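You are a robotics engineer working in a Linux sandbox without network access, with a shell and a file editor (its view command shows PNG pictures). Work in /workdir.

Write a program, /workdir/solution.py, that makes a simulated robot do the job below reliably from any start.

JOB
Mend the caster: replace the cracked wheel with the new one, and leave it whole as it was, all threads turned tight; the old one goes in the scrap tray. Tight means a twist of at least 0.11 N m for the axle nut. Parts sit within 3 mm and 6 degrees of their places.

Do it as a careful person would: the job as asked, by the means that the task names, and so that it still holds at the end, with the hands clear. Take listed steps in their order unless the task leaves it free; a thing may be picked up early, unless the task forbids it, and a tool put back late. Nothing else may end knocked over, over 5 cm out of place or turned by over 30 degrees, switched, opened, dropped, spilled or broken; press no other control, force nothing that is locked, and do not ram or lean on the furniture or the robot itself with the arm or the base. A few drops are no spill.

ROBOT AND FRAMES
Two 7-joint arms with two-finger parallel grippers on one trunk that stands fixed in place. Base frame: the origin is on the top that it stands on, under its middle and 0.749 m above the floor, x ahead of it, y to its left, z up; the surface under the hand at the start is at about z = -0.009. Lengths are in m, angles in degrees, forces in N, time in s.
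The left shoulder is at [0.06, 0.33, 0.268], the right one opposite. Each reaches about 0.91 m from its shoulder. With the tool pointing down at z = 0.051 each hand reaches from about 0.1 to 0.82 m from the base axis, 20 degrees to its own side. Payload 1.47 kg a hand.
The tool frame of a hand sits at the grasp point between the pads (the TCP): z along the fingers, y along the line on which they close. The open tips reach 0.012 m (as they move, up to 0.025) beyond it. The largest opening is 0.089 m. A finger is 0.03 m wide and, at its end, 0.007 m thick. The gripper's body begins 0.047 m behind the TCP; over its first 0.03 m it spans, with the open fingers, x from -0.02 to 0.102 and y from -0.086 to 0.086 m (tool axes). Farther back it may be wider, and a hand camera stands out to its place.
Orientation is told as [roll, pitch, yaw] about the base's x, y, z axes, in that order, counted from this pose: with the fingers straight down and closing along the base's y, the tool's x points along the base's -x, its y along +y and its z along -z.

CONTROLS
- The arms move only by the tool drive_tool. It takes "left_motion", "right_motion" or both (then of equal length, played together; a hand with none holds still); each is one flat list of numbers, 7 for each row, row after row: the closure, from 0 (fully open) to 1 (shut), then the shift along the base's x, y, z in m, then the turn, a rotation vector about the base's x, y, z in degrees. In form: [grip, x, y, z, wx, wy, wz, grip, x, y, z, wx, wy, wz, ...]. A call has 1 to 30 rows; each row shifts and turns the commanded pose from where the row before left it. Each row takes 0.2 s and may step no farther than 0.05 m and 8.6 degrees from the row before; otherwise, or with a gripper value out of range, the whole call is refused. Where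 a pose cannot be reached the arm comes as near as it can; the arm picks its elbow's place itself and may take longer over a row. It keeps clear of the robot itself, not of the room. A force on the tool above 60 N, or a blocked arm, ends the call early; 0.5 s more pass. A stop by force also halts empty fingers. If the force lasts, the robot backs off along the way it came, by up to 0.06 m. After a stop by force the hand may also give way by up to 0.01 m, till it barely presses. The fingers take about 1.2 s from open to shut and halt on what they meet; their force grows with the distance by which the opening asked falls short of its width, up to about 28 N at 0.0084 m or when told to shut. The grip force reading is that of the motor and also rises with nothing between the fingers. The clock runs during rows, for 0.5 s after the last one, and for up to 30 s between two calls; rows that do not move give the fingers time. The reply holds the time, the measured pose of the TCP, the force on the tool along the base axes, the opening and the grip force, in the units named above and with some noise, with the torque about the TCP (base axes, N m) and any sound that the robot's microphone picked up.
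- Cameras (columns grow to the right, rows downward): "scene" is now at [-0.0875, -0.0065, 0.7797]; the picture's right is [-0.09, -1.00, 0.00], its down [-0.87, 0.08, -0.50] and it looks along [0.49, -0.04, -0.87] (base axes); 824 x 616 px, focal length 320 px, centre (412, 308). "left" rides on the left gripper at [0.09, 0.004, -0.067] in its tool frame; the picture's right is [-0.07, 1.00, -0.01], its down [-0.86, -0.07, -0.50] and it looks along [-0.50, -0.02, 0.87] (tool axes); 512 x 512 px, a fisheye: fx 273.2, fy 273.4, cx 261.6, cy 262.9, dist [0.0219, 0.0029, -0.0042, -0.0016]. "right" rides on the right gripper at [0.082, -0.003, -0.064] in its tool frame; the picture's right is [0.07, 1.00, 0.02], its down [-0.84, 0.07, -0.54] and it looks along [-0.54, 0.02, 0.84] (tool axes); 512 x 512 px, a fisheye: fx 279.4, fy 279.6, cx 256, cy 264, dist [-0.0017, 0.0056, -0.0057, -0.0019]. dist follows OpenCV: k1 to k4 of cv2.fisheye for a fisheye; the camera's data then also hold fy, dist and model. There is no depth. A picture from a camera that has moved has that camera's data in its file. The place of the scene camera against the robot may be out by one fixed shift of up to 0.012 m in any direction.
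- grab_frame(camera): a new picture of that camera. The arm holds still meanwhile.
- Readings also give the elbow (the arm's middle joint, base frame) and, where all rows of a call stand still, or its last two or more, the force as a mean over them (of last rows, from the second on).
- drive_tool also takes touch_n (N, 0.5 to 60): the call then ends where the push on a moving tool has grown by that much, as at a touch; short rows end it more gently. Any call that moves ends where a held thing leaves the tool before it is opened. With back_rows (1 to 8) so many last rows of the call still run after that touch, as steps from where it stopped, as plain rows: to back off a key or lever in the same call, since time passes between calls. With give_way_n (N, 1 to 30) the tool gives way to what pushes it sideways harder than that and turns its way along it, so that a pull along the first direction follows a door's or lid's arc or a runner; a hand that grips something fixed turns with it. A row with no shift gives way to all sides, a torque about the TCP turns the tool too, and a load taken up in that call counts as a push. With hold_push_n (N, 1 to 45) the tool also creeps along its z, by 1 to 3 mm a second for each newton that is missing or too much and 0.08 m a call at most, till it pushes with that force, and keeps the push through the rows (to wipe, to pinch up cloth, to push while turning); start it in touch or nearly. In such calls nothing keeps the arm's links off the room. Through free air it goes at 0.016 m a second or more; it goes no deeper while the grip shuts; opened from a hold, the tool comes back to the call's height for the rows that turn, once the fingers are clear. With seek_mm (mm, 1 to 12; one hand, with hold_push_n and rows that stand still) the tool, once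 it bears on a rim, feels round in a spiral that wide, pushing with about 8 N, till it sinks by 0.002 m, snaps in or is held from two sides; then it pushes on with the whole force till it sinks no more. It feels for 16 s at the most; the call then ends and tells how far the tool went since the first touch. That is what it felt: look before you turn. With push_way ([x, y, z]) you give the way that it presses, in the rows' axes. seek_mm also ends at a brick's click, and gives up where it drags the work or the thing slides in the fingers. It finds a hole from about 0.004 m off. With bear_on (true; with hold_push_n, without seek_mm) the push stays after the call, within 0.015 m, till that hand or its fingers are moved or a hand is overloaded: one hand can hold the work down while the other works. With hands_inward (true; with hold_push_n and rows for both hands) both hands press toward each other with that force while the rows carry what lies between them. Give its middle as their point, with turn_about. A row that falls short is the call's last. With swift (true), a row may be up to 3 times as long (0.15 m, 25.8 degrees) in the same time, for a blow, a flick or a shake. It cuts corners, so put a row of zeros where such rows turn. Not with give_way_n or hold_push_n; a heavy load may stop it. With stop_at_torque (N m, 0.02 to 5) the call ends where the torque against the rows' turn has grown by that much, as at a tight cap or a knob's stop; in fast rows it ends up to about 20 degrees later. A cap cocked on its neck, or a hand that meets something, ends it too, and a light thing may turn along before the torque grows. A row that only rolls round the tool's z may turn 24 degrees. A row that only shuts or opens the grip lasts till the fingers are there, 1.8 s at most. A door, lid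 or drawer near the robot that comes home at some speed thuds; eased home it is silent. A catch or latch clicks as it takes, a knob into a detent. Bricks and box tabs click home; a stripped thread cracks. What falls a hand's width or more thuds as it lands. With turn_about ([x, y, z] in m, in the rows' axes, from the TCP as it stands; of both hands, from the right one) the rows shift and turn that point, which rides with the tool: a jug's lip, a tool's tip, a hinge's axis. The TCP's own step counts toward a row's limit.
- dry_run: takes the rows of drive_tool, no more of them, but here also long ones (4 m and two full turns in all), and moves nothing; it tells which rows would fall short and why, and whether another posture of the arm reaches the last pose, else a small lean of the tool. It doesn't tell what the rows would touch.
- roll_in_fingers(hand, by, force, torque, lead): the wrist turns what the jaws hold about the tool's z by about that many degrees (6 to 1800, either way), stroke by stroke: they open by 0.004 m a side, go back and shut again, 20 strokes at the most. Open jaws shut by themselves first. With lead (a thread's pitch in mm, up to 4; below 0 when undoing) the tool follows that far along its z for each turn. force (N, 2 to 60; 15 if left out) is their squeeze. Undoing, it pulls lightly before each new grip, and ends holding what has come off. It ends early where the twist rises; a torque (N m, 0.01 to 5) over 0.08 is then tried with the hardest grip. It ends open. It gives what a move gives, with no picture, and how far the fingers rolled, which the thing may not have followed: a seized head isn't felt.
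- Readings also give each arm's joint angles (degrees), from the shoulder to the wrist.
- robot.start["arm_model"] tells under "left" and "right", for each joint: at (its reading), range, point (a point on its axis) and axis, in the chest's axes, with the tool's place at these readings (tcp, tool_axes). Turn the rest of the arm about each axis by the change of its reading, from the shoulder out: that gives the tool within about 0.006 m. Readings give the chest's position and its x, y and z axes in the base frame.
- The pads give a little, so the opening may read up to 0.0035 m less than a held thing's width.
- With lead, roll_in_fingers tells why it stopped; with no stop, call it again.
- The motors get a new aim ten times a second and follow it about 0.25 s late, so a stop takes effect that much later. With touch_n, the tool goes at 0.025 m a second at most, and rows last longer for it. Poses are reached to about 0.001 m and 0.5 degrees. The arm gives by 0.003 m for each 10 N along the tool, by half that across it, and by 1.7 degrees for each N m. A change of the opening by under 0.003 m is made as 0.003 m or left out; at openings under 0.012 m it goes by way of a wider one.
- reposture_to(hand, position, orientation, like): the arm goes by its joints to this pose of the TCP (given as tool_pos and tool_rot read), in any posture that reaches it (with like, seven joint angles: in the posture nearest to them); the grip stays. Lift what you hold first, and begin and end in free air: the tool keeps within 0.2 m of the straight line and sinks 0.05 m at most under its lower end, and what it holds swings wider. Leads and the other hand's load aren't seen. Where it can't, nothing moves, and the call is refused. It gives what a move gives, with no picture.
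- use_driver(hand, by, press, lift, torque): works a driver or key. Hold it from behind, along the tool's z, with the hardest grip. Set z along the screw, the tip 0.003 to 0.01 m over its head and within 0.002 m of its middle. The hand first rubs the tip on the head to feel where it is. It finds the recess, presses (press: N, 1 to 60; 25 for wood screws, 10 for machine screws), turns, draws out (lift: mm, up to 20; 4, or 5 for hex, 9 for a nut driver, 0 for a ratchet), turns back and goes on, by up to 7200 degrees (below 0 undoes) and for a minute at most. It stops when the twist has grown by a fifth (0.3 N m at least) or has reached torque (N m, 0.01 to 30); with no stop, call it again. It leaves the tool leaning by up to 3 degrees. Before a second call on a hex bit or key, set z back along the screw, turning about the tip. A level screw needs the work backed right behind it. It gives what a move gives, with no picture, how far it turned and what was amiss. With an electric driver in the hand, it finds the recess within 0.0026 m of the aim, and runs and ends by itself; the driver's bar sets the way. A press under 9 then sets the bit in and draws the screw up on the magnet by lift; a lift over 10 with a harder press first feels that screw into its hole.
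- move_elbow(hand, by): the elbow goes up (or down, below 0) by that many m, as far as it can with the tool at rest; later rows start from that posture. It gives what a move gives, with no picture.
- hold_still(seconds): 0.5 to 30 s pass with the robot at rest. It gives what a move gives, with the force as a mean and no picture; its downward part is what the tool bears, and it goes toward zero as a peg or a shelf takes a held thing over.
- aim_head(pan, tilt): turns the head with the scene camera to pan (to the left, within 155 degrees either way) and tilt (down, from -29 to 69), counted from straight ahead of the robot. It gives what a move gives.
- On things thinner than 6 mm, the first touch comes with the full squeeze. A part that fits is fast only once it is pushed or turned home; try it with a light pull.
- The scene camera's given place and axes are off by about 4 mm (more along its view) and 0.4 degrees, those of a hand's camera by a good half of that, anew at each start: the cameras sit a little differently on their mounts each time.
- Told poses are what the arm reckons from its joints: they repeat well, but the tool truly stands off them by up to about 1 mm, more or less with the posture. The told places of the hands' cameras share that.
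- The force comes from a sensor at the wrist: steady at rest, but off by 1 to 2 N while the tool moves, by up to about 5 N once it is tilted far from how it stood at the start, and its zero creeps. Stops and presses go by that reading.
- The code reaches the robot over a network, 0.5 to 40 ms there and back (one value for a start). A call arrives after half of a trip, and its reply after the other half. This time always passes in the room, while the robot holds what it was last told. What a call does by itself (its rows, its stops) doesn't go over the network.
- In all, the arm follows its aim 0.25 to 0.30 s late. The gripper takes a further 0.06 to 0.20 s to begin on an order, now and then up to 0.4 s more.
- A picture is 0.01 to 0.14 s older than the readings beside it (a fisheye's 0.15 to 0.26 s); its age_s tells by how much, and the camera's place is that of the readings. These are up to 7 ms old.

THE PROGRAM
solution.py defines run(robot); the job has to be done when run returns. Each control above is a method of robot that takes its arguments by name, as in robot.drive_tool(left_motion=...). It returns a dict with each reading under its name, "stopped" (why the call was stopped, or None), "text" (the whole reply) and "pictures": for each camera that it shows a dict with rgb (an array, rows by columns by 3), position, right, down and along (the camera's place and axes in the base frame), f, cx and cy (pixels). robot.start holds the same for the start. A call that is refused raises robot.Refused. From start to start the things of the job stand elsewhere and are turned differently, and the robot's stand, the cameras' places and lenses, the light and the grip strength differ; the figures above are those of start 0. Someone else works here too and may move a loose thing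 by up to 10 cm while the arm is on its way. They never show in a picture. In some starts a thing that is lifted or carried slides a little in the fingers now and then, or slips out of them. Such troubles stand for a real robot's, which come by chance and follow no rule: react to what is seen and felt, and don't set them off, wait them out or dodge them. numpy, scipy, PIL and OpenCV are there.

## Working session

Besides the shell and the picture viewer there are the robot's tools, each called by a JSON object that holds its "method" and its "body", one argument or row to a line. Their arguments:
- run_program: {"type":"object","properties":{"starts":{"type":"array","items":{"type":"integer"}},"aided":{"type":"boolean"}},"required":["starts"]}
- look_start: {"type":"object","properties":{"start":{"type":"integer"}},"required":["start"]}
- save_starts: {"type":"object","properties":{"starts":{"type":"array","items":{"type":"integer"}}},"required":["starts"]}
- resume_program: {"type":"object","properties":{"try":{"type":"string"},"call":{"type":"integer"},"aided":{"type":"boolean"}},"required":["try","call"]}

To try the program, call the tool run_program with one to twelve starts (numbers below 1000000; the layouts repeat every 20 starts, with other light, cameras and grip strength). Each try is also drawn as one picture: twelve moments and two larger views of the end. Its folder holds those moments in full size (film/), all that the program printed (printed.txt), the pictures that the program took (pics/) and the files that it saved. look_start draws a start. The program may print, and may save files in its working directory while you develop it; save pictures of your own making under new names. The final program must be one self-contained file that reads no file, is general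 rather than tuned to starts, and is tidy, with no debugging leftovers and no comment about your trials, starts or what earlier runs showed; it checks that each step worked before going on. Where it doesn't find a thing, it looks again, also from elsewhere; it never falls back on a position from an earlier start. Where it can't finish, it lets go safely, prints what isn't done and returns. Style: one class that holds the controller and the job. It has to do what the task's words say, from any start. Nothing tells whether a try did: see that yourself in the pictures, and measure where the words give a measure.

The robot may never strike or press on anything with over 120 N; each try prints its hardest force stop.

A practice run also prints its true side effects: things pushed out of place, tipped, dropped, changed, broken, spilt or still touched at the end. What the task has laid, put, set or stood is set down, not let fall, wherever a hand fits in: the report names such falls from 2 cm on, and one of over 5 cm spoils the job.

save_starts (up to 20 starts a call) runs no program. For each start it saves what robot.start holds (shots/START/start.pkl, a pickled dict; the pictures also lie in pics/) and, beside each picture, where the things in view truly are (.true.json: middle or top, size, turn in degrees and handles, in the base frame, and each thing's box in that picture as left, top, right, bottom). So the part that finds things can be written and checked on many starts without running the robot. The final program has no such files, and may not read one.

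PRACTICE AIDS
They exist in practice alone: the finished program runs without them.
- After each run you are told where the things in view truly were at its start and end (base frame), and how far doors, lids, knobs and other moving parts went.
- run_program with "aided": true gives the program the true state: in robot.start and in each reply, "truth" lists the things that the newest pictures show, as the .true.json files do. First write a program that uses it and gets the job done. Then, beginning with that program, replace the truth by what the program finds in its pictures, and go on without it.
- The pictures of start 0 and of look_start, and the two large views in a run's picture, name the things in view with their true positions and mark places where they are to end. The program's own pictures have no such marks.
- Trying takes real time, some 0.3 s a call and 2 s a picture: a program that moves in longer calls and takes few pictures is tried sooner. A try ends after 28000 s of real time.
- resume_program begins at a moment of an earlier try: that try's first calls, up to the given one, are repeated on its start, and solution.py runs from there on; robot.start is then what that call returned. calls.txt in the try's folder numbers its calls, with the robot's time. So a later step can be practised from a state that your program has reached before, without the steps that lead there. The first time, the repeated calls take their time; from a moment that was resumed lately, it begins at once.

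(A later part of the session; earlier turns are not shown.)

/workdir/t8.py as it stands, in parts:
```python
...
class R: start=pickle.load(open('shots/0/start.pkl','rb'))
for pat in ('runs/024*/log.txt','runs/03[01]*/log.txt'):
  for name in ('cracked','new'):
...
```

{"method": "run_program", "body": {
  "starts": [252,253,254,255,256,257,258,259,267,260,261,262],
  "aided": false
}}

```text
start 252: the program ran to its end; ended at 870 s after 345 calls; force stops 0; side effects: none; picture: runs/050_start252/film.png
truly, at the start (base frame, m): 
truly, at the end (base frame, m): new wheel middle [0.286, -0.032, 0.048], turned -19.0 degrees; thread guard middle [0.286, -0.032, 0.071], turned -86.0 degrees; axle spacer middle [0.286, -0.032, 0.081], turned -86.0 degrees; thick washer middle [0.287, -0.032, 0.087], turned -88.0 degrees; axle cap middle [0.286, -0.032, 0.11], turned -35.0 degrees; cracked wheel middle [0.299, 0.195, 0.013], turned -85.0 degrees; scrap top [0.299, 0.19, -0.003], turned -84.0 degrees; scrap tray middle [0.299, 0.19, 0.01], turned -84.0 degrees
The caster is mended and the cracked wheel lies in the scrap tray.
t 869.9

start 253: the program ran to its end; ended at 853 s after 363 calls; force stops 0; side effects: none; picture: runs/050_start253/film.png
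truly, at the start (base frame, m): new wheel middle [0.25, -0.356, 0.008], turned -143.0 degrees; thread guard middle [0.232, -0.17, 0.07], turned -90.0 degrees; axle spacer middle [0.232, -0.17, 0.081], turned -90.0 degrees; thick washer middle [0.232, -0.17, 0.087], turned -90.0 degrees; axle nut middle [0.232, -0.17, 0.095], turned -90.0 degrees; axle cap middle [0.232, -0.17, 0.111], turned -90.0 degrees; cracked wheel middle [0.232, -0.17, 0.048], turned -90.0 degrees; scrap top [0.25, 0.06, -0.004], turned -93.0 degrees; caster leaflet middle [0.482, -0.402, 0.127], turned -88.0 degrees; duct tape middle [0.557, -0.019, 0.016], turned -40.0 degrees; rubber mallet middle [0.541, 0.261, 0.02], turned -109.0 degrees; scrap tray middle [0.25, 0.06, 0.01], turned -93.0 degrees; washer rest middle [0.194, -0.552, 0.0], turned -146.0 degrees
truly, at the end (base frame, m): new wheel middle [0.232, -0.17, 0.048], turned 127.0 degrees; thread guard middle [0.232, -0.17, 0.07], turned -90.0 degrees; thick washer middle [0.232, -0.17, 0.087], turned -90.0 degrees; axle cap middle [0.232, -0.17, 0.111], turned 16.0 degrees; cracked wheel middle [0.253, 0.06, 0.012], turned -90.0 degrees; scrap top [0.25, 0.059, -0.004], turned -93.0 degrees; scrap tray middle [0.25, 0.059, 0.01], turned -93.0 degrees
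The caster is mended and the cracked wheel lies in the scrap tray.
t 853.2

start 254: the program ran to its end; ended at 928 s after 349 calls; force stops 0; side effects: none; picture: runs/050_start254/film.png
truly, at the start (base frame, m): new wheel middle [0.28, -0.157, 0.006], turned 173.0 degrees; thread guard middle [0.302, -0.02, 0.07], turned -87.0 degrees; thick washer middle [0.302, -0.02, 0.087], turned -87.0 degrees; axle nut middle [0.302, -0.02, 0.095], turned -87.0 degrees; axle cap middle [0.302, -0.02, 0.11], turned -87.0 degrees; cracked wheel middle [0.302, -0.02, 0.047], turned -87.0 degrees; scrap top [0.318, 0.207, -0.005], turned -86.0 degrees; caster leaflet middle [0.579, -0.172, 0.131], turned -94.0 degrees; scrap tray middle [0.318, 0.207, 0.009], turned -86.0 degrees; washer rest middle [0.352, -0.36, -0.001], turned -70.0 degrees
truly, at the end (base frame, m): new wheel middle [0.302, -0.02, 0.047], turned -172.0 degrees; thread guard middle [0.302, -0.02, 0.07], turned -87.0 degrees; axle spacer middle [0.302, -0.02, 0.08], turned -88.0 degrees; thick washer middle [0.302, -0.019, 0.087], turned -90.0 degrees; axle nut middle [0.302, -0.02, 0.095], turned 16.0 degrees; axle cap middle [0.302, -0.02, 0.11], turned -124.0 degrees; cracked wheel middle [0.319, 0.211, 0.011], turned -87.0 degrees; scrap top [0.318, 0.207, -0.005], turned -86.0 degrees; scrap tray middle [0.318, 0.207, 0.009], turned -86.0 degrees
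The caster is mended and the cracked wheel lies in the scrap tray.
t 928.2

start 255: the program ran to its end; ended at 884 s after 378 calls; force stops 0; side effects: none; picture: runs/050_start255/film.png
truly, at the start (base frame, m): new wheel middle [0.214, -0.35, 0.009], turned -155.0 degrees; thread guard middle [0.242, -0.185, 0.07], turned -90.0 degrees; thick washer middle [0.242, -0.185, 0.087], turned -90.0 degrees; axle nut middle [0.242, -0.185, 0.095], turned -90.0 degrees; axle cap middle [0.242, -0.185, 0.11], turned -90.0 degrees; cracked wheel middle [0.242, -0.185, 0.048], turned -90.0 degrees; scrap top [0.262, 0.028, -0.003], turned -94.0 degrees; caster leaflet middle [0.511, -0.369, 0.131], turned -81.0 degrees; scrap tray middle [0.262, 0.028, 0.011], turned -94.0 degrees; washer rest middle [0.272, -0.567, 0.001], turned -55.0 degrees
truly, at the end (base frame, m): new wheel middle [0.242, -0.184, 0.048], turned 130.0 degrees; thread guard middle [0.242, -0.185, 0.07], turned -90.0 degrees; axle spacer middle [0.242, -0.185, 0.08], turned -90.0 degrees; thick washer middle [0.241, -0.184, 0.087], turned 133.0 degrees; axle cap middle [0.242, -0.185, 0.11], turned 74.0 degrees; cracked wheel middle [0.265, 0.033, 0.013], turned -90.0 degrees; scrap top [0.262, 0.027, -0.003], turned -94.0 degrees; scrap tray middle [0.262, 0.027, 0.011], turned -94.0 degrees
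Trying again to fit the washer: the fingers missed the washer.
The caster is mended and the cracked wheel lies in the scrap tray.
t 883.6

start 256: the program ran to its end; ended at 968 s after 401 calls; force stops 0; side effects: none; picture: runs/050_start256/film.png
truly, at the start (base frame, m): new wheel middle [0.188, -0.17, 0.012], turned 32.0 degrees; thread guard middle [0.215, -0.021, 0.072], turned -91.0 degrees; thick washer middle [0.215, -0.021, 0.087], turned -91.0 degrees; axle nut middle [0.215, -0.021, 0.095], turned -91.0 degrees; axle cap middle [0.215, -0.021, 0.109], turned -91.0 degrees; cracked wheel middle [0.215, -0.021, 0.05], turned -91.0 degrees; scrap top [0.25, 0.187, 0.002], turned -101.0 degrees; caster leaflet middle [0.447, -0.348, 0.13], turned -83.0 degrees; scrap tray middle [0.25, 0.187, 0.015], turned -101.0 degrees; duct tape middle [0.513, 0.171, 0.023], turned -38.0 degrees; washer rest middle [0.227, -0.389, 0.005], turned -98.0 degrees; rubber mallet middle [0.52, 0.466, 0.026], turned -113.0 degrees
truly, at the end (base frame, m): new wheel middle [0.215, -0.021, 0.05], turned 45.0 degrees; thread guard middle [0.215, -0.021, 0.072], turned -93.0 degrees; thick washer middle [0.215, -0.021, 0.087], turned -92.0 degrees; axle cap middle [0.215, -0.021, 0.109], turned -53.0 degrees; cracked wheel middle [0.247, 0.189, 0.016], turned -93.0 degrees; scrap top [0.25, 0.187, 0.002], turned -101.0 degrees; scrap tray middle [0.25, 0.187, 0.015], turned -101.0 degrees
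Trying again to take off the bearing: the bearing slipped out of the fingers.
The caster is mended and the cracked wheel lies in the scrap tray.
t 968.2

start 257: the program ran to its end; ended at 899 s after 375 calls; force stops 0; side effects: none; picture: runs/050_start257/film.png
truly, at the start (base frame, m): new wheel middle [0.236, -0.355, 0.007], turned 5.0 degrees; thread guard middle [0.224, -0.191, 0.069], turned -96.0 degrees; thick washer middle [0.224, -0.191, 0.085], turned -96.0 degrees; axle nut middle [0.224, -0.191, 0.093], turned -96.0 degrees; axle cap middle [0.224, -0.191, 0.108], turned -96.0 degrees; cracked wheel middle [0.224, -0.191, 0.047], turned -96.0 degrees; scrap top [0.272, 0.032, -0.004], turned -89.0 degrees; caster leaflet middle [0.49, -0.481, 0.129], turned -97.0 degrees; duct tape middle [0.597, -0.024, 0.016], turned -76.0 degrees; rubber mallet middle [0.6, 0.204, 0.019], turned -86.0 degrees; scrap tray middle [0.272, 0.032, 0.009], turned -89.0 degrees
truly, at the end (base frame, m): new wheel middle [0.224, -0.191, 0.047], turned -85.0 degrees; thread guard middle [0.225, -0.191, 0.069], turned -97.0 degrees; thick washer middle [0.224, -0.191, 0.085], turned -115.0 degrees; axle cap middle [0.224, -0.191, 0.108], turned -105.0 degrees; cracked wheel middle [0.276, 0.036, 0.011], turned -96.0 degrees; scrap top [0.272, 0.032, -0.004], turned -89.0 degrees; scrap tray middle [0.272, 0.032, 0.009], turned -89.0 degrees
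The caster is mended and the cracked wheel lies in the scrap tray.
t 899.4

start 258: the program ran to its end; ended at 920 s after 357 calls; force stops 0; side effects: none; picture: runs/050_start258/film.png
truly, at the start (base frame, m): new wheel middle [0.236, -0.302, 0.009], turned -49.0 degrees; thread guard middle [0.264, -0.105, 0.069], turned -94.0 degrees; thick washer middle [0.264, -0.105, 0.085], turned -94.0 degrees; axle nut middle [0.264, -0.105, 0.093], turned -94.0 degrees; axle cap middle [0.264, -0.105, 0.107], turned -94.0 degrees; cracked wheel middle [0.264, -0.105, 0.048], turned -94.0 degrees; scrap top [0.304, 0.126, -0.002], turned -94.0 degrees; scrap tray middle [0.304, 0.126, 0.011], turned -94.0 degrees; caster leaflet middle [0.493, -0.38, 0.122], turned -108.0 degrees; duct tape middle [0.63, 0.098, 0.02], turned -66.0 degrees; rubber mallet middle [0.607, 0.336, 0.021], turned -86.0 degrees
truly, at the end (base frame, m): new wheel middle [0.264, -0.106, 0.048], turned -139.0 degrees; thread guard middle [0.264, -0.105, 0.069], turned -94.0 degrees; thick washer middle [0.265, -0.105, 0.085], turned -100.0 degrees; axle cap middle [0.264, -0.105, 0.107], turned -18.0 degrees; cracked wheel middle [0.305, 0.131, 0.013], turned -95.0 degrees; scrap top [0.304, 0.126, -0.002], turned -94.0 degrees; scrap tray middle [0.304, 0.126, 0.011], turned -94.0 degrees
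The caster is mended and the cracked wheel lies in the scrap tray.
t 920.2

start 259: the program ran to its end; ended at 892 s after 372 calls; force stops 0; side effects: none; picture: runs/050_start259/film.png
truly, at the start (base frame, m): new wheel middle [0.326, 0.212, 0.008], turned -8.0 degrees; thread guard middle [0.292, -0.021, 0.069], turned -92.0 degrees; thick washer middle [0.292, -0.021, 0.085], turned -92.0 degrees; axle nut middle [0.292, -0.021, 0.093], turned -92.0 degrees; axle cap middle [0.292, -0.021, 0.107], turned -92.0 degrees; cracked wheel middle [0.292, -0.021, 0.047], turned -92.0 degrees; scrap top [0.341, -0.183, -0.003], turned -78.0 degrees; caster leaflet middle [0.577, -0.206, 0.128], turned -86.0 degrees; scrap tray middle [0.341, -0.183, 0.01], turned -78.0 degrees; duct tape middle [0.575, 0.165, 0.018], turned -86.0 degrees; washer rest middle [0.246, -0.377, 0.001], turned -106.0 degrees
truly, at the end (base frame, m): new wheel middle [0.292, -0.021, 0.047], turned 111.0 degrees; thread guard middle [0.291, -0.021, 0.069], turned -153.0 degrees; axle spacer middle [0.292, -0.021, 0.079], turned -110.0 degrees; thick washer middle [0.292, -0.021, 0.085], turned -134.0 degrees; axle nut middle [0.292, -0.021, 0.093], turned -8.0 degrees; axle cap middle [0.292, -0.021, 0.107], turned -107.0 degrees; cracked wheel middle [0.341, -0.184, 0.012], turned 163.0 degrees; scrap top [0.342, -0.183, -0.003], turned -78.0 degrees
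The caster is mended and the cracked wheel lies in the scrap tray.
t 891.5

start 267: the program ran to its end; ended at 932 s after 343 calls; force stops 0; side effects: none; picture: runs/050_start267/film.png
truly, at the start (base frame, m): new wheel middle [0.153, -0.206, 0.006], turned -85.0 degrees; thread guard middle [0.305, -0.088, 0.067], turned -96.0 degrees; thick washer middle [0.305, -0.088, 0.083], turned -96.0 degrees; axle nut middle [0.305, -0.088, 0.091], turned -96.0 degrees; axle cap middle [0.305, -0.088, 0.106], turned -96.0 degrees; cracked wheel middle [0.305, -0.088, 0.045], turned -96.0 degrees; scrap top [0.357, 0.129, -0.005], turned -109.0 degrees; scrap tray middle [0.357, 0.129, 0.008], turned -109.0 degrees; caster leaflet middle [0.537, -0.314, 0.125], turned -96.0 degrees; rubber mallet middle [0.645, 0.349, 0.02], turned -132.0 degrees; duct tape middle [0.641, 0.044, 0.016], turned 86.0 degrees
truly, at the end (base frame, m): new wheel middle [0.305, -0.088, 0.045], turned 155.0 degrees; thread guard middle [0.305, -0.088, 0.067], turned -96.0 degrees; axle spacer middle [0.305, -0.088, 0.077], turned -111.0 degrees; thick washer middle [0.305, -0.088, 0.083], turned -95.0 degrees; axle cap middle [0.305, -0.088, 0.106], turned -76.0 degrees; cracked wheel middle [0.358, 0.13, 0.01], turned -96.0 degrees; scrap top [0.357, 0.129, -0.005], turned -109.0 degrees; scrap tray middle [0.357, 0.129, 0.008], turned -109.0 degrees
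The caster is mended and the cracked wheel lies in the scrap tray.
t 932.2

start 260: the program ran to its end; ended at 840 s after 352 calls; force stops 0; side effects: none; picture: runs/050_start260/film.png
truly, at the start (base frame, m): new wheel middle [0.055, -0.145, 0.006], turned 89.0 degrees; thread guard middle [0.264, -0.085, 0.068], turned -86.0 degrees; thick washer middle [0.264, -0.085, 0.085], turned -86.0 degrees; axle nut middle [0.264, -0.085, 0.093], turned -86.0 degrees; axle cap middle [0.264, -0.085, 0.108], turned -86.0 degrees; cracked wheel middle [0.264, -0.085, 0.046], turned -86.0 degrees; scrap top [0.272, 0.121, -0.005], turned -87.0 degrees; caster leaflet middle [0.511, -0.347, 0.123], turned -80.0 degrees; scrap tray middle [0.272, 0.121, 0.009], turned -87.0 degrees; duct tape middle [0.558, 0.083, 0.014], turned -82.0 degrees; washer rest middle [0.253, -0.396, -0.002], turned -27.0 degrees
truly, at the end (base frame, m): new wheel middle [0.264, -0.085, 0.046], turned -61.0 degrees; thread guard middle [0.264, -0.085, 0.068], turned -86.0 degrees; axle spacer middle [0.264, -0.086, 0.078], turned -88.0 degrees; thick washer middle [0.264, -0.085, 0.085], turned -86.0 degrees; axle nut middle [0.264, -0.085, 0.093], turned -24.0 degrees; axle cap middle [0.264, -0.085, 0.108], turned -89.0 degrees; cracked wheel middle [0.272, 0.126, 0.01], turned -86.0 degrees; scrap top [0.272, 0.121, -0.005], turned -87.0 degrees; scrap tray middle [0.272, 0.121, 0.009], turned -87.0 degrees
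The caster is mended and the cracked wheel lies in the scrap tray.
t 839.8

start 261: the program ran to its end; ended at 792 s after 342 calls; force stops 0; side effects: none; picture: runs/050_start261/film.png
truly, at the start (base frame, m): new wheel middle [0.224, -0.172, 0.015], turned 164.0 degrees; thread guard middle [0.307, -0.015, 0.077], turned -94.0 degrees; thick washer middle [0.307, -0.015, 0.094], turned -94.0 degrees; axle nut middle [0.307, -0.015, 0.102], turned -94.0 degrees; axle cap middle [0.307, -0.015, 0.117], turned -94.0 degrees; cracked wheel middle [0.307, -0.015, 0.055], turned -94.0 degrees; scrap top [0.339, 0.185, 0.004], turned -94.0 degrees; scrap tray middle [0.339, 0.185, 0.018], turned -94.0 degrees; caster leaflet middle [0.522, -0.348, 0.129], turned -107.0 degrees; duct tape middle [0.631, 0.178, 0.023], turned -81.0 degrees; washer rest middle [0.267, -0.37, 0.007], turned -46.0 degrees
truly, at the end (base frame, m): new wheel middle [0.307, -0.015, 0.055], turned -166.0 degrees; thread guard middle [0.307, -0.016, 0.077], turned -94.0 degrees; axle spacer middle [0.307, -0.016, 0.087], turned -94.0 degrees; thick washer middle [0.307, -0.015, 0.094], turned -89.0 degrees; axle cap middle [0.307, -0.015, 0.117], turned -115.0 degrees; cracked wheel middle [0.339, 0.188, 0.019], turned -94.0 degrees; scrap top [0.34, 0.185, 0.004], turned -94.0 degrees; scrap tray middle [0.34, 0.185, 0.018], turned -94.0 degrees
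The caster is mended and the cracked wheel lies in the scrap tray.
t 792.0

start 262: the program ran to its end; ended at 846 s after 345 calls; force stops 0; side effects: none; picture: runs/050_start262/film.png
truly, at the start (base frame, m): 
truly, at the end (base frame, m): new wheel middle [0.222, -0.14, 0.047], turned 90.0 degrees; thread guard middle [0.222, -0.14, 0.07], turned -82.0 degrees; thick washer middle [0.222, -0.14, 0.086], turned -80.0 degrees; axle cap middle [0.222, -0.14, 0.109], turned 8.0 degrees; cracked wheel middle [0.219, 0.107, 0.012], turned -85.0 degrees; scrap top [0.22, 0.105, -0.004], turned -81.0 degrees; scrap tray middle [0.22, 0.105, 0.01], turned -81.0 degrees
The caster is mended and the cracked wheel lies in the scrap tray.
t 845.8
```

```bash
cd /workdir; cp sol.py sol_v7.py; grep -H "touch_n': 25" runs/050_*/log.txt | sed 's/runs\/050_//; s/\/log.txt//' | cut -c1-200; echo; grep -H "'by': 1800" runs/050_*/log.txt | grep -i "torque" | sed 's/runs\/050_//; s/\/log.txt//' | sed 's/ t .* g / g /' | cut -c1-330
```

```text
start257:    #233 drive {'touch_n': 25} t 540.3 [0.2245, -0.1912, 0.0779] [-0.2, -0.1, -162.7] F [-0.6, -0.3, 0.6] M [0.08, 0.07, 0.02] g 0.0384  
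start257:    #245 drive {'touch_n': 25} t 564.7 [0.2242, -0.1917, 0.0787] [-0.1, 0.0, 107.7] F [-1.1, -0.3, 0.6] M [0.08, 0.05, 0.02] g 0.0391  
start259:    #228 drive {'touch_n': 25} t 532.8 [0.2927, -0.0211, 0.0783] [0.5, 0.0, -147.1] F [-0.4, 0.4, 0.0] M [-0.02, 0.04, 0.01] g 0.038  

start252:    #303 roll_ {'by': 1800} g 0.0261 the twist at the wrist rose to the torque asked for ['fingers rolled: 132.0', 'strokes: 3']
start253:    #311 roll_ {'by': 1800} g 0.0262 the twist at the wrist rose to the torque asked for ['fingers rolled: 723.0', 'strokes: 7']
start254:    #306 roll_ {'by': 1800} g 0.0265 the twist at the wrist rose to the torque asked for ['fingers rolled: 386.0', 'strokes: 5']
start255:    #328 roll_ {'by': 1800} g 0.0255 the twist at the wrist rose to the torque asked for ['fingers rolled: 675.0', 'strokes: 6']
start256:    #353 roll_ {'by': 1800} g 0.0251 the twist at the wrist rose to the torque asked for ['fingers rolled: 110.0', 'strokes: 3']
start257:    #333 roll_ {'by': 1800} g 0.026 the twist at the wrist rose to the torque asked for ['fingers rolled: 746.0', 'strokes: 7']
start258:    #312 roll_ {'by': 1800} g 0.0257 the twist at the wrist rose to the torque asked for ['fingers rolled: 240.0', 'strokes: 6']
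start259:    #329 roll_ {'by': 1800} g 0.0256 the twist at the wrist rose to the torque asked for ['fingers rolled: 772.0', 'strokes: 7']
start260:    #309 roll_ {'by': 1800} g 0.0264 the twist at the wrist rose to the torque asked for ['fingers rolled: 798.0', 'strokes: 7']
start261:    #300 roll_ {'by': 1800} g 0.0259 the twist at the wrist rose to the torque asked for ['fingers rolled: 723.0', 'strokes: 7']
start262:    #301 roll_ {'by': 1800} g 0.026 the twist at the wrist rose to the torque asked for ['fingers rolled: 754.0', 'strokes: 7']
start267:    #298 roll_ {'by': 1800} g 0.0255 the twist at the wrist rose to the torque asked for ['fingers rolled: 479.0', 'strokes: 5']
```

{"method": "run_program", "body": {
  "starts": [263,264,265,266,268,269,270,271,272,273,274,275],
  "aided": false
}}

```text
start 263: the program ran to its end; ended at 1080 s after 488 calls; force stops 0; side effects: none; picture: runs/051_start263/film.png
truly, at the start (base frame, m): new wheel middle [-0.011, -0.178, 0.005], turned -75.0 degrees; thread guard middle [0.188, -0.118, 0.066], turned -95.0 degrees; thick washer middle [0.188, -0.118, 0.083], turned -95.0 degrees; axle nut middle [0.188, -0.118, 0.091], turned -95.0 degrees; axle cap middle [0.188, -0.118, 0.105], turned -95.0 degrees; cracked wheel middle [0.188, -0.118, 0.045], turned -95.0 degrees; scrap top [0.237, 0.103, -0.006], turned -88.0 degrees; caster leaflet middle [0.402, -0.433, 0.115], turned -80.0 degrees; scrap tray middle [0.237, 0.103, 0.008], turned -88.0 degrees; duct tape middle [0.514, 0.047, 0.015], turned -123.0 degrees
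truly, at the end (base frame, m): new wheel middle [0.188, -0.117, 0.045], turned 120.0 degrees; thread guard middle [0.187, -0.118, 0.066], turned -92.0 degrees; axle spacer middle [0.188, -0.118, 0.076], turned -105.0 degrees; thick washer middle [0.188, -0.117, 0.083], turned -138.0 degrees; axle cap middle [0.188, -0.118, 0.105], turned -37.0 degrees; cracked wheel middle [0.24, 0.104, 0.01], turned -95.0 degrees; scrap top [0.237, 0.103, -0.006], turned -88.0 degrees; scrap tray middle [0.237, 0.103, 0.008], turned -88.0 degrees
Trying again to take off the washer: the washer slipped out of the fingers.
Trying again to take off the guard: the guard was not felt at its seat.
Trying again to lay the cracked wheel in the scrap tray: the cracked wheel slipped out of the fingers.
The caster is mended and the cracked wheel lies in the scrap tray.
t 1079.7

start 264: the program ran to its end; ended at 921 s after 360 calls; force stops 0; side effects: none; picture: runs/051_start264/film.png
truly, at the start (base frame, m): new wheel middle [0.18, -0.182, 0.014], turned -93.0 degrees; thread guard middle [0.286, -0.129, 0.073], turned -95.0 degrees; thick washer middle [0.286, -0.129, 0.089], turned -95.0 degrees; axle nut middle [0.286, -0.129, 0.097], turned -95.0 degrees; axle cap middle [0.286, -0.129, 0.111], turned -95.0 degrees; cracked wheel middle [0.286, -0.129, 0.052], turned -95.0 degrees; scrap top [0.332, 0.077, 0.003], turned -87.0 degrees; caster leaflet middle [0.469, -0.465, 0.133], turned -93.0 degrees; scrap tray middle [0.332, 0.077, 0.015], turned -87.0 degrees; washer rest middle [0.218, -0.467, 0.007], turned -45.0 degrees; duct tape middle [0.596, 0.052, 0.025], turned -145.0 degrees
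truly, at the end (base frame, m): new wheel middle [0.286, -0.129, 0.052], turned 12.0 degrees; thread guard middle [0.286, -0.129, 0.073], turned -94.0 degrees; axle spacer middle [0.287, -0.129, 0.083], turned -97.0 degrees; thick washer middle [0.286, -0.129, 0.089], turned -96.0 degrees; axle nut middle [0.286, -0.129, 0.097], turned -28.0 degrees; axle cap middle [0.286, -0.129, 0.111], turned -86.0 degrees; cracked wheel middle [0.332, 0.085, 0.018], turned -170.0 degrees; scrap top [0.332, 0.077, 0.003], turned -87.0 degrees; scrap tray middle [0.332, 0.077, 0.016], turned -87.0 degrees
The caster is mended and the cracked wheel lies in the scrap tray.
t 921.2

start 265: the program ran to its end; ended at 956 s after 363 calls; force stops 0; side effects: none; picture: runs/051_start265/film.png
truly, at the start (base frame, m): new wheel middle [0.261, -0.319, 0.008], turned -22.0 degrees; thread guard middle [0.256, -0.128, 0.068], turned -87.0 degrees; thick washer middle [0.256, -0.128, 0.084], turned -87.0 degrees; axle nut middle [0.256, -0.128, 0.092], turned -87.0 degrees; axle cap middle [0.256, -0.128, 0.107], turned -87.0 degrees; cracked wheel middle [0.256, -0.128, 0.047], turned -87.0 degrees; scrap top [0.272, 0.103, -0.003], turned -89.0 degrees; caster leaflet middle [0.565, -0.347, 0.123], turned -90.0 degrees; scrap tray middle [0.272, 0.103, 0.01], turned -89.0 degrees; duct tape middle [0.542, 0.068, 0.018], turned -119.0 degrees; washer rest middle [0.259, -0.499, 0.001], turned -142.0 degrees
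truly, at the end (base frame, m): new wheel middle [0.257, -0.128, 0.047], turned -97.0 degrees; thread guard middle [0.257, -0.129, 0.068], turned -86.0 degrees; thick washer middle [0.256, -0.129, 0.084], turned -87.0 degrees; axle cap middle [0.256, -0.128, 0.107], turned -75.0 degrees; cracked wheel middle [0.271, 0.106, 0.012], turned -87.0 degrees; scrap top [0.273, 0.103, -0.003], turned -89.0 degrees; scrap tray middle [0.273, 0.103, 0.01], turned -89.0 degrees
Trying again to take off the spacer: the spacer slipped out of the fingers.
The caster is mended and the cracked wheel lies in the scrap tray.
t 955.9

start 266: the program ran to its end; ended at 1296 s after 809 calls; force stops 0; side effects: none; picture: runs/051_start266/film.png
truly, at the start (base frame, m): new wheel middle [0.317, -0.238, 0.011], turned 97.0 degrees; thread guard middle [0.298, -0.031, 0.074], turned -92.0 degrees; thick washer middle [0.298, -0.031, 0.09], turned -92.0 degrees; axle nut middle [0.298, -0.031, 0.098], turned -92.0 degrees; axle cap middle [0.298, -0.031, 0.114], turned -92.0 degrees; cracked wheel middle [0.298, -0.031, 0.051], turned -92.0 degrees; scrap top [0.33, 0.196, -0.001], turned -96.0 degrees; scrap tray middle [0.33, 0.196, 0.012], turned -96.0 degrees; caster leaflet middle [0.538, -0.297, 0.124], turned -101.0 degrees; duct tape middle [0.63, 0.112, 0.019], turned -66.0 degrees; rubber mallet middle [0.631, 0.428, 0.024], turned -116.0 degrees
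truly, at the end (base frame, m): new wheel middle [0.298, -0.031, 0.051], turned -168.0 degrees; wheel bearing middle [0.297, -0.03, 0.068], turned -83.0 degrees; thread guard middle [0.294, -0.113, 0.001], turned -146.0 degrees; axle spacer middle [0.271, -0.019, 0.064], turned -115.0 degrees; thick washer middle [0.33, -0.038, 0.061], turned 175.0 degrees; axle nut middle [0.21, -0.176, 0.001], turned 79.0 degrees; axle cap middle [0.159, -0.129, 0.003], turned -92.0 degrees; cracked wheel middle [0.326, 0.195, 0.015], turned -92.0 degrees; scrap top [0.33, 0.196, -0.001], turned -96.0 degrees; scrap tray middle [0.33, 0.196, 0.012], turned -96.0 degrees
Trying again to fit the new wheel: the new wheel does not stand where it was.
Trying again to fit the washer: the washer slipped out of the fingers.
Trying again to fit the washer: the washer slipped out of the fingers.
Trying again to fit the washer: the washer could not be stood up again.
Stopped, because the washer could not be stood up again. Not done: fit the washer; fit the nut; fit the cap; see that the cracked wheel still lies in the tray.
t 1296.0

start 268: the program ran to its end; ended at 947 s after 379 calls; force stops 0; side effects: none; picture: runs/051_start268/film.png
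truly, at the start (base frame, m): new wheel middle [0.327, -0.329, 0.01], turned 86.0 degrees; thread guard middle [0.295, -0.138, 0.07], turned -85.0 degrees; thick washer middle [0.295, -0.138, 0.086], turned -85.0 degrees; axle nut middle [0.295, -0.138, 0.094], turned -85.0 degrees; axle cap middle [0.295, -0.138, 0.109], turned -85.0 degrees; cracked wheel middle [0.295, -0.138, 0.048], turned -85.0 degrees; scrap top [0.303, 0.092, -0.002], turned -88.0 degrees; scrap tray middle [0.303, 0.092, 0.011], turned -88.0 degrees; caster leaflet middle [0.601, -0.358, 0.134], turned -85.0 degrees; rubber mallet middle [0.532, 0.338, 0.023], turned -121.0 degrees; duct tape middle [0.625, 0.119, 0.019], turned -103.0 degrees
truly, at the end (base frame, m): new wheel middle [0.295, -0.137, 0.048], turned 55.0 degrees; thread guard middle [0.295, -0.138, 0.07], turned 6.0 degrees; thick washer middle [0.295, -0.138, 0.086], turned -84.0 degrees; axle nut middle [0.295, -0.138, 0.094], turned 27.0 degrees; axle cap middle [0.295, -0.138, 0.109], turned -83.0 degrees; cracked wheel middle [0.302, 0.097, 0.013], turned -85.0 degrees; scrap top [0.303, 0.092, -0.002], turned -88.0 degrees
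The caster is mended and the cracked wheel lies in the scrap tray.
t 947.2

start 269: the program ran to its end; ended at 1001 s after 362 calls; force stops 0; side effects: none; picture: runs/051_start269/film.png
truly, at the start (base frame, m): new wheel middle [0.188, -0.21, 0.014], turned 163.0 degrees; thread guard middle [0.222, -0.054, 0.076], turned -96.0 degrees; thick washer middle [0.222, -0.054, 0.093], turned -96.0 degrees; axle nut middle [0.222, -0.054, 0.101], turned -96.0 degrees; axle cap middle [0.222, -0.054, 0.116], turned -96.0 degrees; cracked wheel middle [0.222, -0.054, 0.054], turned -96.0 degrees; scrap top [0.271, 0.154, 0.003], turned -95.0 degrees; caster leaflet middle [0.475, -0.322, 0.141], turned -103.0 degrees; scrap tray middle [0.271, 0.154, 0.016], turned -95.0 degrees; duct tape middle [0.569, 0.078, 0.025], turned -111.0 degrees
truly, at the end (base frame, m): new wheel middle [0.222, -0.055, 0.054], turned 77.0 degrees; thread guard middle [0.222, -0.054, 0.076], turned -96.0 degrees; axle spacer middle [0.222, -0.054, 0.086], turned -99.0 degrees; thick washer middle [0.222, -0.054, 0.093], turned -102.0 degrees; axle nut middle [0.222, -0.054, 0.101], turned 15.0 degrees; axle cap middle [0.222, -0.054, 0.116], turned -100.0 degrees; cracked wheel middle [0.267, 0.157, 0.018], turned -96.0 degrees; scrap top [0.271, 0.154, 0.003], turned -95.0 degrees; scrap tray middle [0.271, 0.154, 0.016], turned -95.0 degrees
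The caster is mended and the cracked wheel lies in the scrap tray.
t 1000.6

start 270: the program ran to its end; ended at 960 s after 381 calls; force stops 0; side effects: none; picture: runs/051_start270/film.png
truly, at the start (base frame, m): new wheel middle [0.163, -0.093, 0.005], turned 121.0 degrees; thread guard middle [0.278, -0.026, 0.066], turned -93.0 degrees; axle spacer middle [0.278, -0.026, 0.075], turned -93.0 degrees; thick washer middle [0.278, -0.026, 0.082], turned -93.0 degrees; axle nut middle [0.278, -0.026, 0.09], turned -93.0 degrees; axle cap middle [0.278, -0.026, 0.104], turned -93.0 degrees; cracked wheel middle [0.278, -0.026, 0.044], turned -93.0 degrees; scrap top [0.315, 0.183, -0.005], turned -101.0 degrees; scrap tray middle [0.315, 0.183, 0.009], turned -101.0 degrees; duct tape middle [0.612, 0.119, 0.014], turned -124.0 degrees; rubber mallet middle [0.611, 0.403, 0.019], turned -85.0 degrees; caster leaflet middle [0.468, -0.296, 0.119], turned -101.0 degrees
truly, at the end (base frame, m): new wheel middle [0.279, -0.026, 0.044], turned -180.0 degrees; thread guard middle [0.279, -0.026, 0.066], turned 177.0 degrees; axle spacer middle [0.279, -0.026, 0.076], turned -147.0 degrees; thick washer middle [0.279, -0.026, 0.082], turned -154.0 degrees; axle nut middle [0.278, -0.026, 0.09], turned -6.0 degrees; axle cap middle [0.278, -0.026, 0.104], turned -80.0 degrees; cracked wheel middle [0.317, 0.184, 0.01], turned -94.0 degrees; scrap top [0.315, 0.183, -0.005], turned -101.0 degrees; scrap tray middle [0.315, 0.183, 0.009], turned -101.0 degrees
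The caster is mended and the cracked wheel lies in the scrap tray.
t 960.3

start 271: the program ran to its end; ended at 976 s after 389 calls; force stops 0; side effects: none; picture: runs/051_start271/film.png
truly, at the start (base frame, m): new wheel middle [0.291, -0.126, 0.013], turned -83.0 degrees; thread guard middle [0.245, 0.031, 0.072], turned -85.0 degrees; axle spacer middle [0.245, 0.031, 0.082], turned -85.0 degrees; thick washer middle [0.245, 0.031, 0.088], turned -85.0 degrees; axle nut middle [0.245, 0.031, 0.096], turned -85.0 degrees; axle cap middle [0.245, 0.031, 0.111], turned -85.0 degrees; cracked wheel middle [0.245, 0.031, 0.051], turned -85.0 degrees; scrap top [0.244, 0.234, 0.002], turned -86.0 degrees; rubber mallet middle [0.545, 0.559, 0.027], turned -81.0 degrees; caster leaflet middle [0.483, -0.181, 0.124], turned -87.0 degrees; duct tape middle [0.543, 0.203, 0.024], turned -29.0 degrees
truly, at the end (base frame, m): new wheel middle [0.245, 0.031, 0.051], turned 142.0 degrees; thread guard middle [0.245, 0.031, 0.072], turned -83.0 degrees; axle spacer middle [0.245, 0.031, 0.082], turned 25.0 degrees; thick washer middle [0.245, 0.031, 0.088], turned -83.0 degrees; axle nut middle [0.245, 0.031, 0.096], turned -121.0 degrees; axle cap middle [0.245, 0.031, 0.111], turned -78.0 degrees; cracked wheel middle [0.245, 0.234, 0.017], turned -159.0 degrees; scrap top [0.244, 0.235, 0.002], turned -86.0 degrees; caster leaflet middle [0.483, -0.181, 0.124], turned -87.0 degrees
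Trying again to fit the spacer: the fingers missed the spacer.
The caster is mended and the cracked wheel lies in the scrap tray.
t 976.0

start 272: the program ran to its end; ended at 867 s after 351 calls; force stops 0; side effects: none; picture: runs/051_start272/film.png
truly, at the start (base frame, m): 
truly, at the end (base frame, m): new wheel middle [0.287, -0.032, 0.048], turned -59.0 degrees; thread guard middle [0.286, -0.032, 0.071], turned 45.0 degrees; thick washer middle [0.286, -0.032, 0.087], turned 94.0 degrees; axle cap middle [0.286, -0.032, 0.11], turned 16.0 degrees; cracked wheel middle [0.298, 0.193, 0.013], turned -85.0 degrees; scrap top [0.299, 0.19, -0.003], turned -84.0 degrees; scrap tray middle [0.299, 0.19, 0.01], turned -84.0 degrees
The caster is mended and the cracked wheel lies in the scrap tray.
t 867.1

start 273: the program ran to its end; ended at 856 s after 357 calls; force stops 0; side effects: none; picture: runs/051_start273/film.png
truly, at the start (base frame, m): new wheel middle [0.25, -0.356, 0.008], turned -143.0 degrees; thread guard middle [0.232, -0.17, 0.07], turned -90.0 degrees; thick washer middle [0.232, -0.17, 0.087], turned -90.0 degrees; axle nut middle [0.232, -0.17, 0.095], turned -90.0 degrees; axle cap middle [0.232, -0.17, 0.111], turned -90.0 degrees; cracked wheel middle [0.232, -0.17, 0.048], turned -90.0 degrees; scrap top [0.25, 0.06, -0.004], turned -93.0 degrees; duct tape middle [0.557, -0.019, 0.016], turned -40.0 degrees; caster leaflet middle [0.482, -0.402, 0.127], turned -88.0 degrees; rubber mallet middle [0.541, 0.261, 0.02], turned -109.0 degrees; scrap tray middle [0.25, 0.06, 0.01], turned -93.0 degrees
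truly, at the end (base frame, m): new wheel middle [0.232, -0.17, 0.048], turned 111.0 degrees; thread guard middle [0.232, -0.171, 0.07], turned -90.0 degrees; thick washer middle [0.232, -0.171, 0.087], turned -90.0 degrees; axle cap middle [0.232, -0.17, 0.111], turned 1.0 degrees; cracked wheel middle [0.25, 0.062, 0.012], turned -90.0 degrees; scrap top [0.25, 0.06, -0.004], turned -93.0 degrees; scrap tray middle [0.25, 0.06, 0.01], turned -93.0 degrees
The caster is mended and the cracked wheel lies in the scrap tray.
t 855.6

start 274: the program ran to its end; ended at 918 s after 363 calls; force stops 0; side effects: none; picture: runs/051_start274/film.png
truly, at the start (base frame, m): new wheel middle [0.28, -0.157, 0.006], turned 173.0 degrees; thread guard middle [0.302, -0.02, 0.07], turned -87.0 degrees; thick washer middle [0.302, -0.02, 0.087], turned -87.0 degrees; axle nut middle [0.302, -0.02, 0.095], turned -87.0 degrees; axle cap middle [0.302, -0.02, 0.11], turned -87.0 degrees; cracked wheel middle [0.302, -0.02, 0.047], turned -87.0 degrees; scrap top [0.318, 0.207, -0.005], turned -86.0 degrees; caster leaflet middle [0.579, -0.172, 0.131], turned -94.0 degrees; scrap tray middle [0.318, 0.207, 0.009], turned -86.0 degrees; duct tape middle [0.601, 0.199, 0.013], turned -42.0 degrees; washer rest middle [0.352, -0.36, -0.001], turned -70.0 degrees
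truly, at the end (base frame, m): new wheel middle [0.302, -0.019, 0.047], turned 173.0 degrees; thread guard middle [0.302, -0.02, 0.07], turned -87.0 degrees; thick washer middle [0.302, -0.02, 0.087], turned -92.0 degrees; axle cap middle [0.302, -0.02, 0.11], turned -123.0 degrees; cracked wheel middle [0.324, 0.208, 0.011], turned -87.0 degrees; scrap top [0.318, 0.207, -0.005], turned -86.0 degrees; scrap tray middle [0.318, 0.207, 0.009], turned -86.0 degrees
The caster is mended and the cracked wheel lies in the scrap tray.
t 917.9

start 275: the program ran to its end; ended at 902 s after 388 calls; force stops 0; side effects: none; picture: runs/051_start275/film.png
truly, at the start (base frame, m): new wheel middle [0.214, -0.35, 0.009], turned -155.0 degrees; thread guard middle [0.242, -0.185, 0.07], turned -90.0 degrees; axle spacer middle [0.242, -0.185, 0.08], turned -90.0 degrees; thick washer middle [0.242, -0.185, 0.087], turned -90.0 degrees; axle nut middle [0.242, -0.185, 0.095], turned -90.0 degrees; axle cap middle [0.242, -0.185, 0.11], turned -90.0 degrees; cracked wheel middle [0.242, -0.185, 0.048], turned -90.0 degrees; scrap top [0.262, 0.028, -0.003], turned -94.0 degrees; caster leaflet middle [0.511, -0.369, 0.131], turned -81.0 degrees; washer rest middle [0.272, -0.567, 0.001], turned -55.0 degrees; scrap tray middle [0.262, 0.028, 0.011], turned -94.0 degrees; duct tape middle [0.566, 0.038, 0.017], turned -122.0 degrees; rubber mallet middle [0.528, 0.318, 0.021], turned -85.0 degrees
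truly, at the end (base frame, m): new wheel middle [0.242, -0.185, 0.048], turned 130.0 degrees; thread guard middle [0.242, -0.185, 0.07], turned 132.0 degrees; thick washer middle [0.242, -0.185, 0.087], turned -90.0 degrees; axle cap middle [0.242, -0.185, 0.11], turned 114.0 degrees; cracked wheel middle [0.264, 0.03, 0.013], turned -90.0 degrees; scrap top [0.262, 0.028, -0.003], turned -94.0 degrees; scrap tray middle [0.262, 0.028, 0.011], turned -94.0 degrees
Trying again to fit the guard: the fingers missed the guard.
The caster is mended and the cracked wheel lies in the scrap tray.
t 902.4
```

```bash
cd /workdir && n=$(grep -n "> fit (washer)" runs/051_start266/log.txt | head -1 | cut -d: -f1); sed -n "$n,+95p" runs/051_start266/log.txt | grep -v "pic \|hold_\|> match\|< match\|> find_pose" | sed "s/, /,/g; s/'//g" | cut -c1-190
```

```text
> fit (washer)
> pick_up (washer)
    #270 drive  t 581.4 [0.2976,-0.0306,0.1674] [0.0,0.3,123.0] F [0.7,-0.3,0.3] M [0.04,0.09,-0.02] g 0.0133  
    #272 drive  t 583.2 [0.4832,0.0397,0.1677] [0.0,0.3,152.9] F [0.4,0.0,0.4] M [0.0,0.05,-0.02] g 0.0429  
> close_look (washer)
    #273 drive  t 585.8 [0.4825,0.0399,0.0674] [-0.1,0.3,152.8] F [0.7,-0.2,0.7] M [0.03,0.1,-0.01] g 0.0433  
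< close_look ([0.482,0.0399],152.8000)
    #276 drive  t 588.3 [0.4826,0.0394,0.0358] [-0.1,0.3,152.8] F [0.9,-0.4,0.3] M [0.07,0.13,-0.01] g 0.0433  
> grip (washer,[0.4824,0.04],-0.0044)
    #277 drive  t 589.1 [0.4827,0.0392,0.0349] [-0.1,0.4,152.8] F [1.0,-0.4,0.6] M [0.05,0.13,-0.01] g 0.0433  
    #278 drive {touch_n: 3} t 590.6 [0.4828,0.0394,0.0201] [-0.1,0.4,152.8] F [0.9,-0.1,0.6] M [0.02,0.13,-0.01] g 0.0433  
    #279 drive  t 592.0 [0.4828,0.0394,0.0202] [-0.1,0.4,152.8] F [0.9,-0.2,0.7] M [0.02,0.13,-0.01] g 0.0261  
< grip True
    #280 drive  t 595.6 [0.4829,0.0396,0.1674] [-0.1,0.4,152.8] F [0.9,-0.6,0.3] M [0.08,0.11,-0.01] g 0.0261  
> slip_on (washer)
    #282 drive  t 597.6 [0.2989,-0.0305,0.1671] [-0.2,0.4,123.6] F [0.9,-0.3,0.6] M [0.06,0.12,-0.01] g 0.0 stopped in row 8 (left hand): the held thing left the tool 
    #284 drive  t 600.5 [0.2989,-0.0305,0.167] [0.0,0.4,123.6] F [1.0,-0.5,0.4] M [0.09,0.14,-0.02] g 0.0429  
PRINT Trying again to fit the washer: the washer slipped out of the fingers.
> recover (washer,the washer slipped out of the fingers)
    #286 drive  t 601.2 [0.2979,-0.0305,0.1681] [-0.1,0.4,123.6] F [1.0,-0.5,0.4] M [0.09,0.13,-0.02] g 0.0429  
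> grip (washer,[0.2979,-0.0305],0.0885)
    #287 drive  t 602.6 [0.2975,-0.03,0.1288] [0.0,0.4,123.6] F [0.8,-0.1,0.8] M [0.02,0.11,-0.01] g 0.0425  
    #288 drive {touch_n: 3} t 604.1 [0.2975,-0.0297,0.113] [0.0,0.3,123.6] F [0.6,-0.3,0.5] M [0.05,0.07,-0.01] g 0.0425  
    #289 drive  t 605.7 [0.2981,-0.0308,0.113] [-0.1,0.4,123.2] F [1.8,0.1,0.4] M [0.05,0.11,0.01] g 0.0094  
    #290 drive  t 607.3 [0.2979,-0.0308,0.1134] [-0.1,0.4,123.2] F [0.8,-0.3,0.4] M [0.05,0.11,-0.01] g 0.0433  
< grip False
> retrieve (washer)
> search (washer)
    #291 drive  t 609.0 [0.2985,-0.0302,0.1681] [-0.1,0.4,123.2] F [0.8,-0.4,0.3] M [0.07,0.1,-0.01] g 0.0433  
    #293 drive  t 612.0 [0.2983,-0.0323,0.1682] [0.0,0.5,-146.6] F [1.0,-0.4,0.3] M [0.07,0.13,-0.02] g 0.0889  
    #297 drive  t 614.2 [0.248,0.043,0.1673] [-0.1,0.1,-146.7] F [0.8,-0.6,0.4] M [0.1,0.11,-0.01] g 0.0889  
< find_pose ([0.3343,-0.0094,0.0686],[-0.6389,-0.4095,0.6512])
    #301 drive  t 618.3 [0.3342,-0.0086,0.168] [-0.4,-0.4,-140.5] F [0.7,-0.4,0.2] M [0.05,0.09,-0.02] g 0.0889  
    #305 drive  t 620.5 [0.2768,0.061,0.1676] [-0.1,-0.4,-140.5] F [0.7,-0.7,0.5] M [0.11,0.08,-0.01] g 0.0889  
< find_pose ([0.3338,-0.0088,0.068],[-0.6178,-0.3979,0.6782])
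< search ([0.3338,-0.0088,0.068],[-0.6178,-0.3979,0.6782])
> grip_stray (washer,[0.3338,-0.0088,0.068],[-0.6178,-0.3979,0.6782],())
    #309 drive  t 627.8 [0.3349,-0.0087,0.1679] [-0.4,0.1,32.5] F [0.7,-0.5,0.3] M [0.07,0.09,-0.02] g 0.0433  
    #310 drive  t 628.5 [0.3285,-0.013,0.1676] [-0.4,0.1,32.6] F [0.9,-0.4,0.3] M [0.06,0.12,-0.01] g 0.0433  
    #311 drive {touch_n: 3} t 634.7 [0.3287,-0.0125,0.0901] [-0.3,0.1,32.6] F [0.4,-0.3,1.1] M [0.11,0.1,-0.01] g 0.0433 stopped in row 28 (left hand): TOUCH 
    #312 drive  t 635.5 [0.3278,-0.0124,0.0909] [-0.4,0.1,32.7] F [0.7,-0.4,0.4] M [0.06,0.1,-0.01] g 0.0433  
    #313 drive  t 636.8 [0.3305,-0.0107,0.0913] [-0.3,-0.1,32.8] F [4.5,3.7,0.8] M [0.17,0.01,-0.07] g 0.025  
    #314 drive {touch_n: 10} t 639.0 [0.3305,-0.0104,0.1051] [-0.2,-0.2,32.8] F [4.9,3.9,-1.2] M [0.18,0.02,-0.07] g 0.025  
    #315 drive  t 640.4 [0.3284,-0.0133,0.1511] [-0.5,0.0,32.6] F [0.0,-0.3,0.1] M [0.06,0.0,-0.01] g 0.0 stopped in row 6 (left hand): the held thing left the tool 
    #317 drive  t 643.5 [0.3284,-0.0131,0.1508] [-0.4,0.1,32.7] F [0.7,-0.5,0.1] M [0.07,0.08,-0.01] g 0.0429  
PRINT Trying again to fit the washer: the washer slipped out of the fingers.
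> recover (washer,the washer slipped out of the fingers)
    #318 drive  t 644.4 [0.3284,-0.0132,0.1683] [-0.4,0.1,32.7] F [0.6,-0.4,0.5] M [0.05,0.07,-0.01] g 0.0429  
    #320 drive  t 647.4 [0.2983,-0.0314,0.1677] [-0.5,0.0,123.2] F [0.9,-0.5,0.3] M [0.07,0.12,-0.01] g 0.0429  
> grip (washer,[0.2979,-0.0305],0.0885)
    #321 drive  t 648.8 [0.2983,-0.0311,0.1284] [-0.5,0.0,123.1] F [1.0,-0.6,0.5] M [0.08,0.14,-0.01] g 0.0429  
    #322 drive {touch_n: 3} t 650.3 [0.2987,-0.0313,0.1141] [-0.5,0.0,123.1] F [0.7,-0.4,0.4] M [0.07,0.09,-0.01] g 0.0429  
    #323 drive  t 651.9 [0.2985,-0.0314,0.114] [-0.5,0.0,123.0] F [-0.4,-1.2,0.3] M [0.07,0.13,0.03] g 0.0094  
    #324 drive  t 653.2 [0.2985,-0.0314,0.114] [-0.5,0.0,123.0] F [0.6,-0.5,0.4] M [0.07,0.08,-0.01] g 0.0433  
< grip False
> retrieve (washer)
> search (washer)
    #325 drive  t 655.0 [0.2981,-0.0309,0.168] [-0.5,0.1,123.1] F [0.6,-0.6,0.2] M [0.09,0.08,-0.01] g 0.0433  
    #327 drive  t 658.0 [0.3301,-0.0122,0.1683] [-0.1,-0.4,-141.6] F [0.7,-0.7,0.4] M [0.1,0.09,-0.02] g 0.0885  
    #331 drive  t 660.3 [0.2733,0.059,0.1677] [-0.1,-0.3,-141.8] F [0.9,-0.6,0.3] M [0.09,0.12,-0.01] g 0.0885  
< find_pose ([0.3256,-0.0269,0.0651],[0.547,0.0631,0.8348])
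    #335 drive  t 664.2 [0.3258,-0.0282,0.1676] [-0.4,-0.4,-143.0] F [0.7,-0.8,0.5] M [0.12,0.1,-0.01] g 0.0885  
    #339 drive  t 666.4 [0.2713,0.0449,0.1677] [0.0,-0.4,-142.9] F [0.7,-0.5,0.6] M [0.08,0.1,-0.01] g 0.0885  
< find_pose ([0.3252,-0.0266,0.065],[0.521,0.046,0.8523])
< search ([0.3252,-0.0266,0.065],[0.521,0.046,0.8523])
> grip_stray (washer,[0.3252,-0.0266,0.065],[0.521,0.046,0.8523],())
    #343 drive  t 674.1 [0.3264,-0.0261,0.1677] [0.0,-0.2,4.9] F [1.2,-0.6,0.2] M [0.09,0.17,-0.01] g 0.0433  
    #344 drive  t 674.9 [0.318,-0.0267,0.1676] [0.0,-0.3,5.0] F [0.9,-0.5,0.4] M [0.07,0.13,-0.01] g 0.0433  
    #345 drive {touch_n: 3} t 681.2 [0.3181,-0.0274,0.0811] [0.0,-0.2,5.0] F [0.0,-1.2,0.7] M [0.09,0.12,0.01] g 0.0433  
    #346 drive  t 682.0 [0.3181,-0.0273,0.0827] [0.0,-0.2,5.0] F [0.8,-0.9,0.7] M [0.13,0.11,-0.01] g 0.0433  
```

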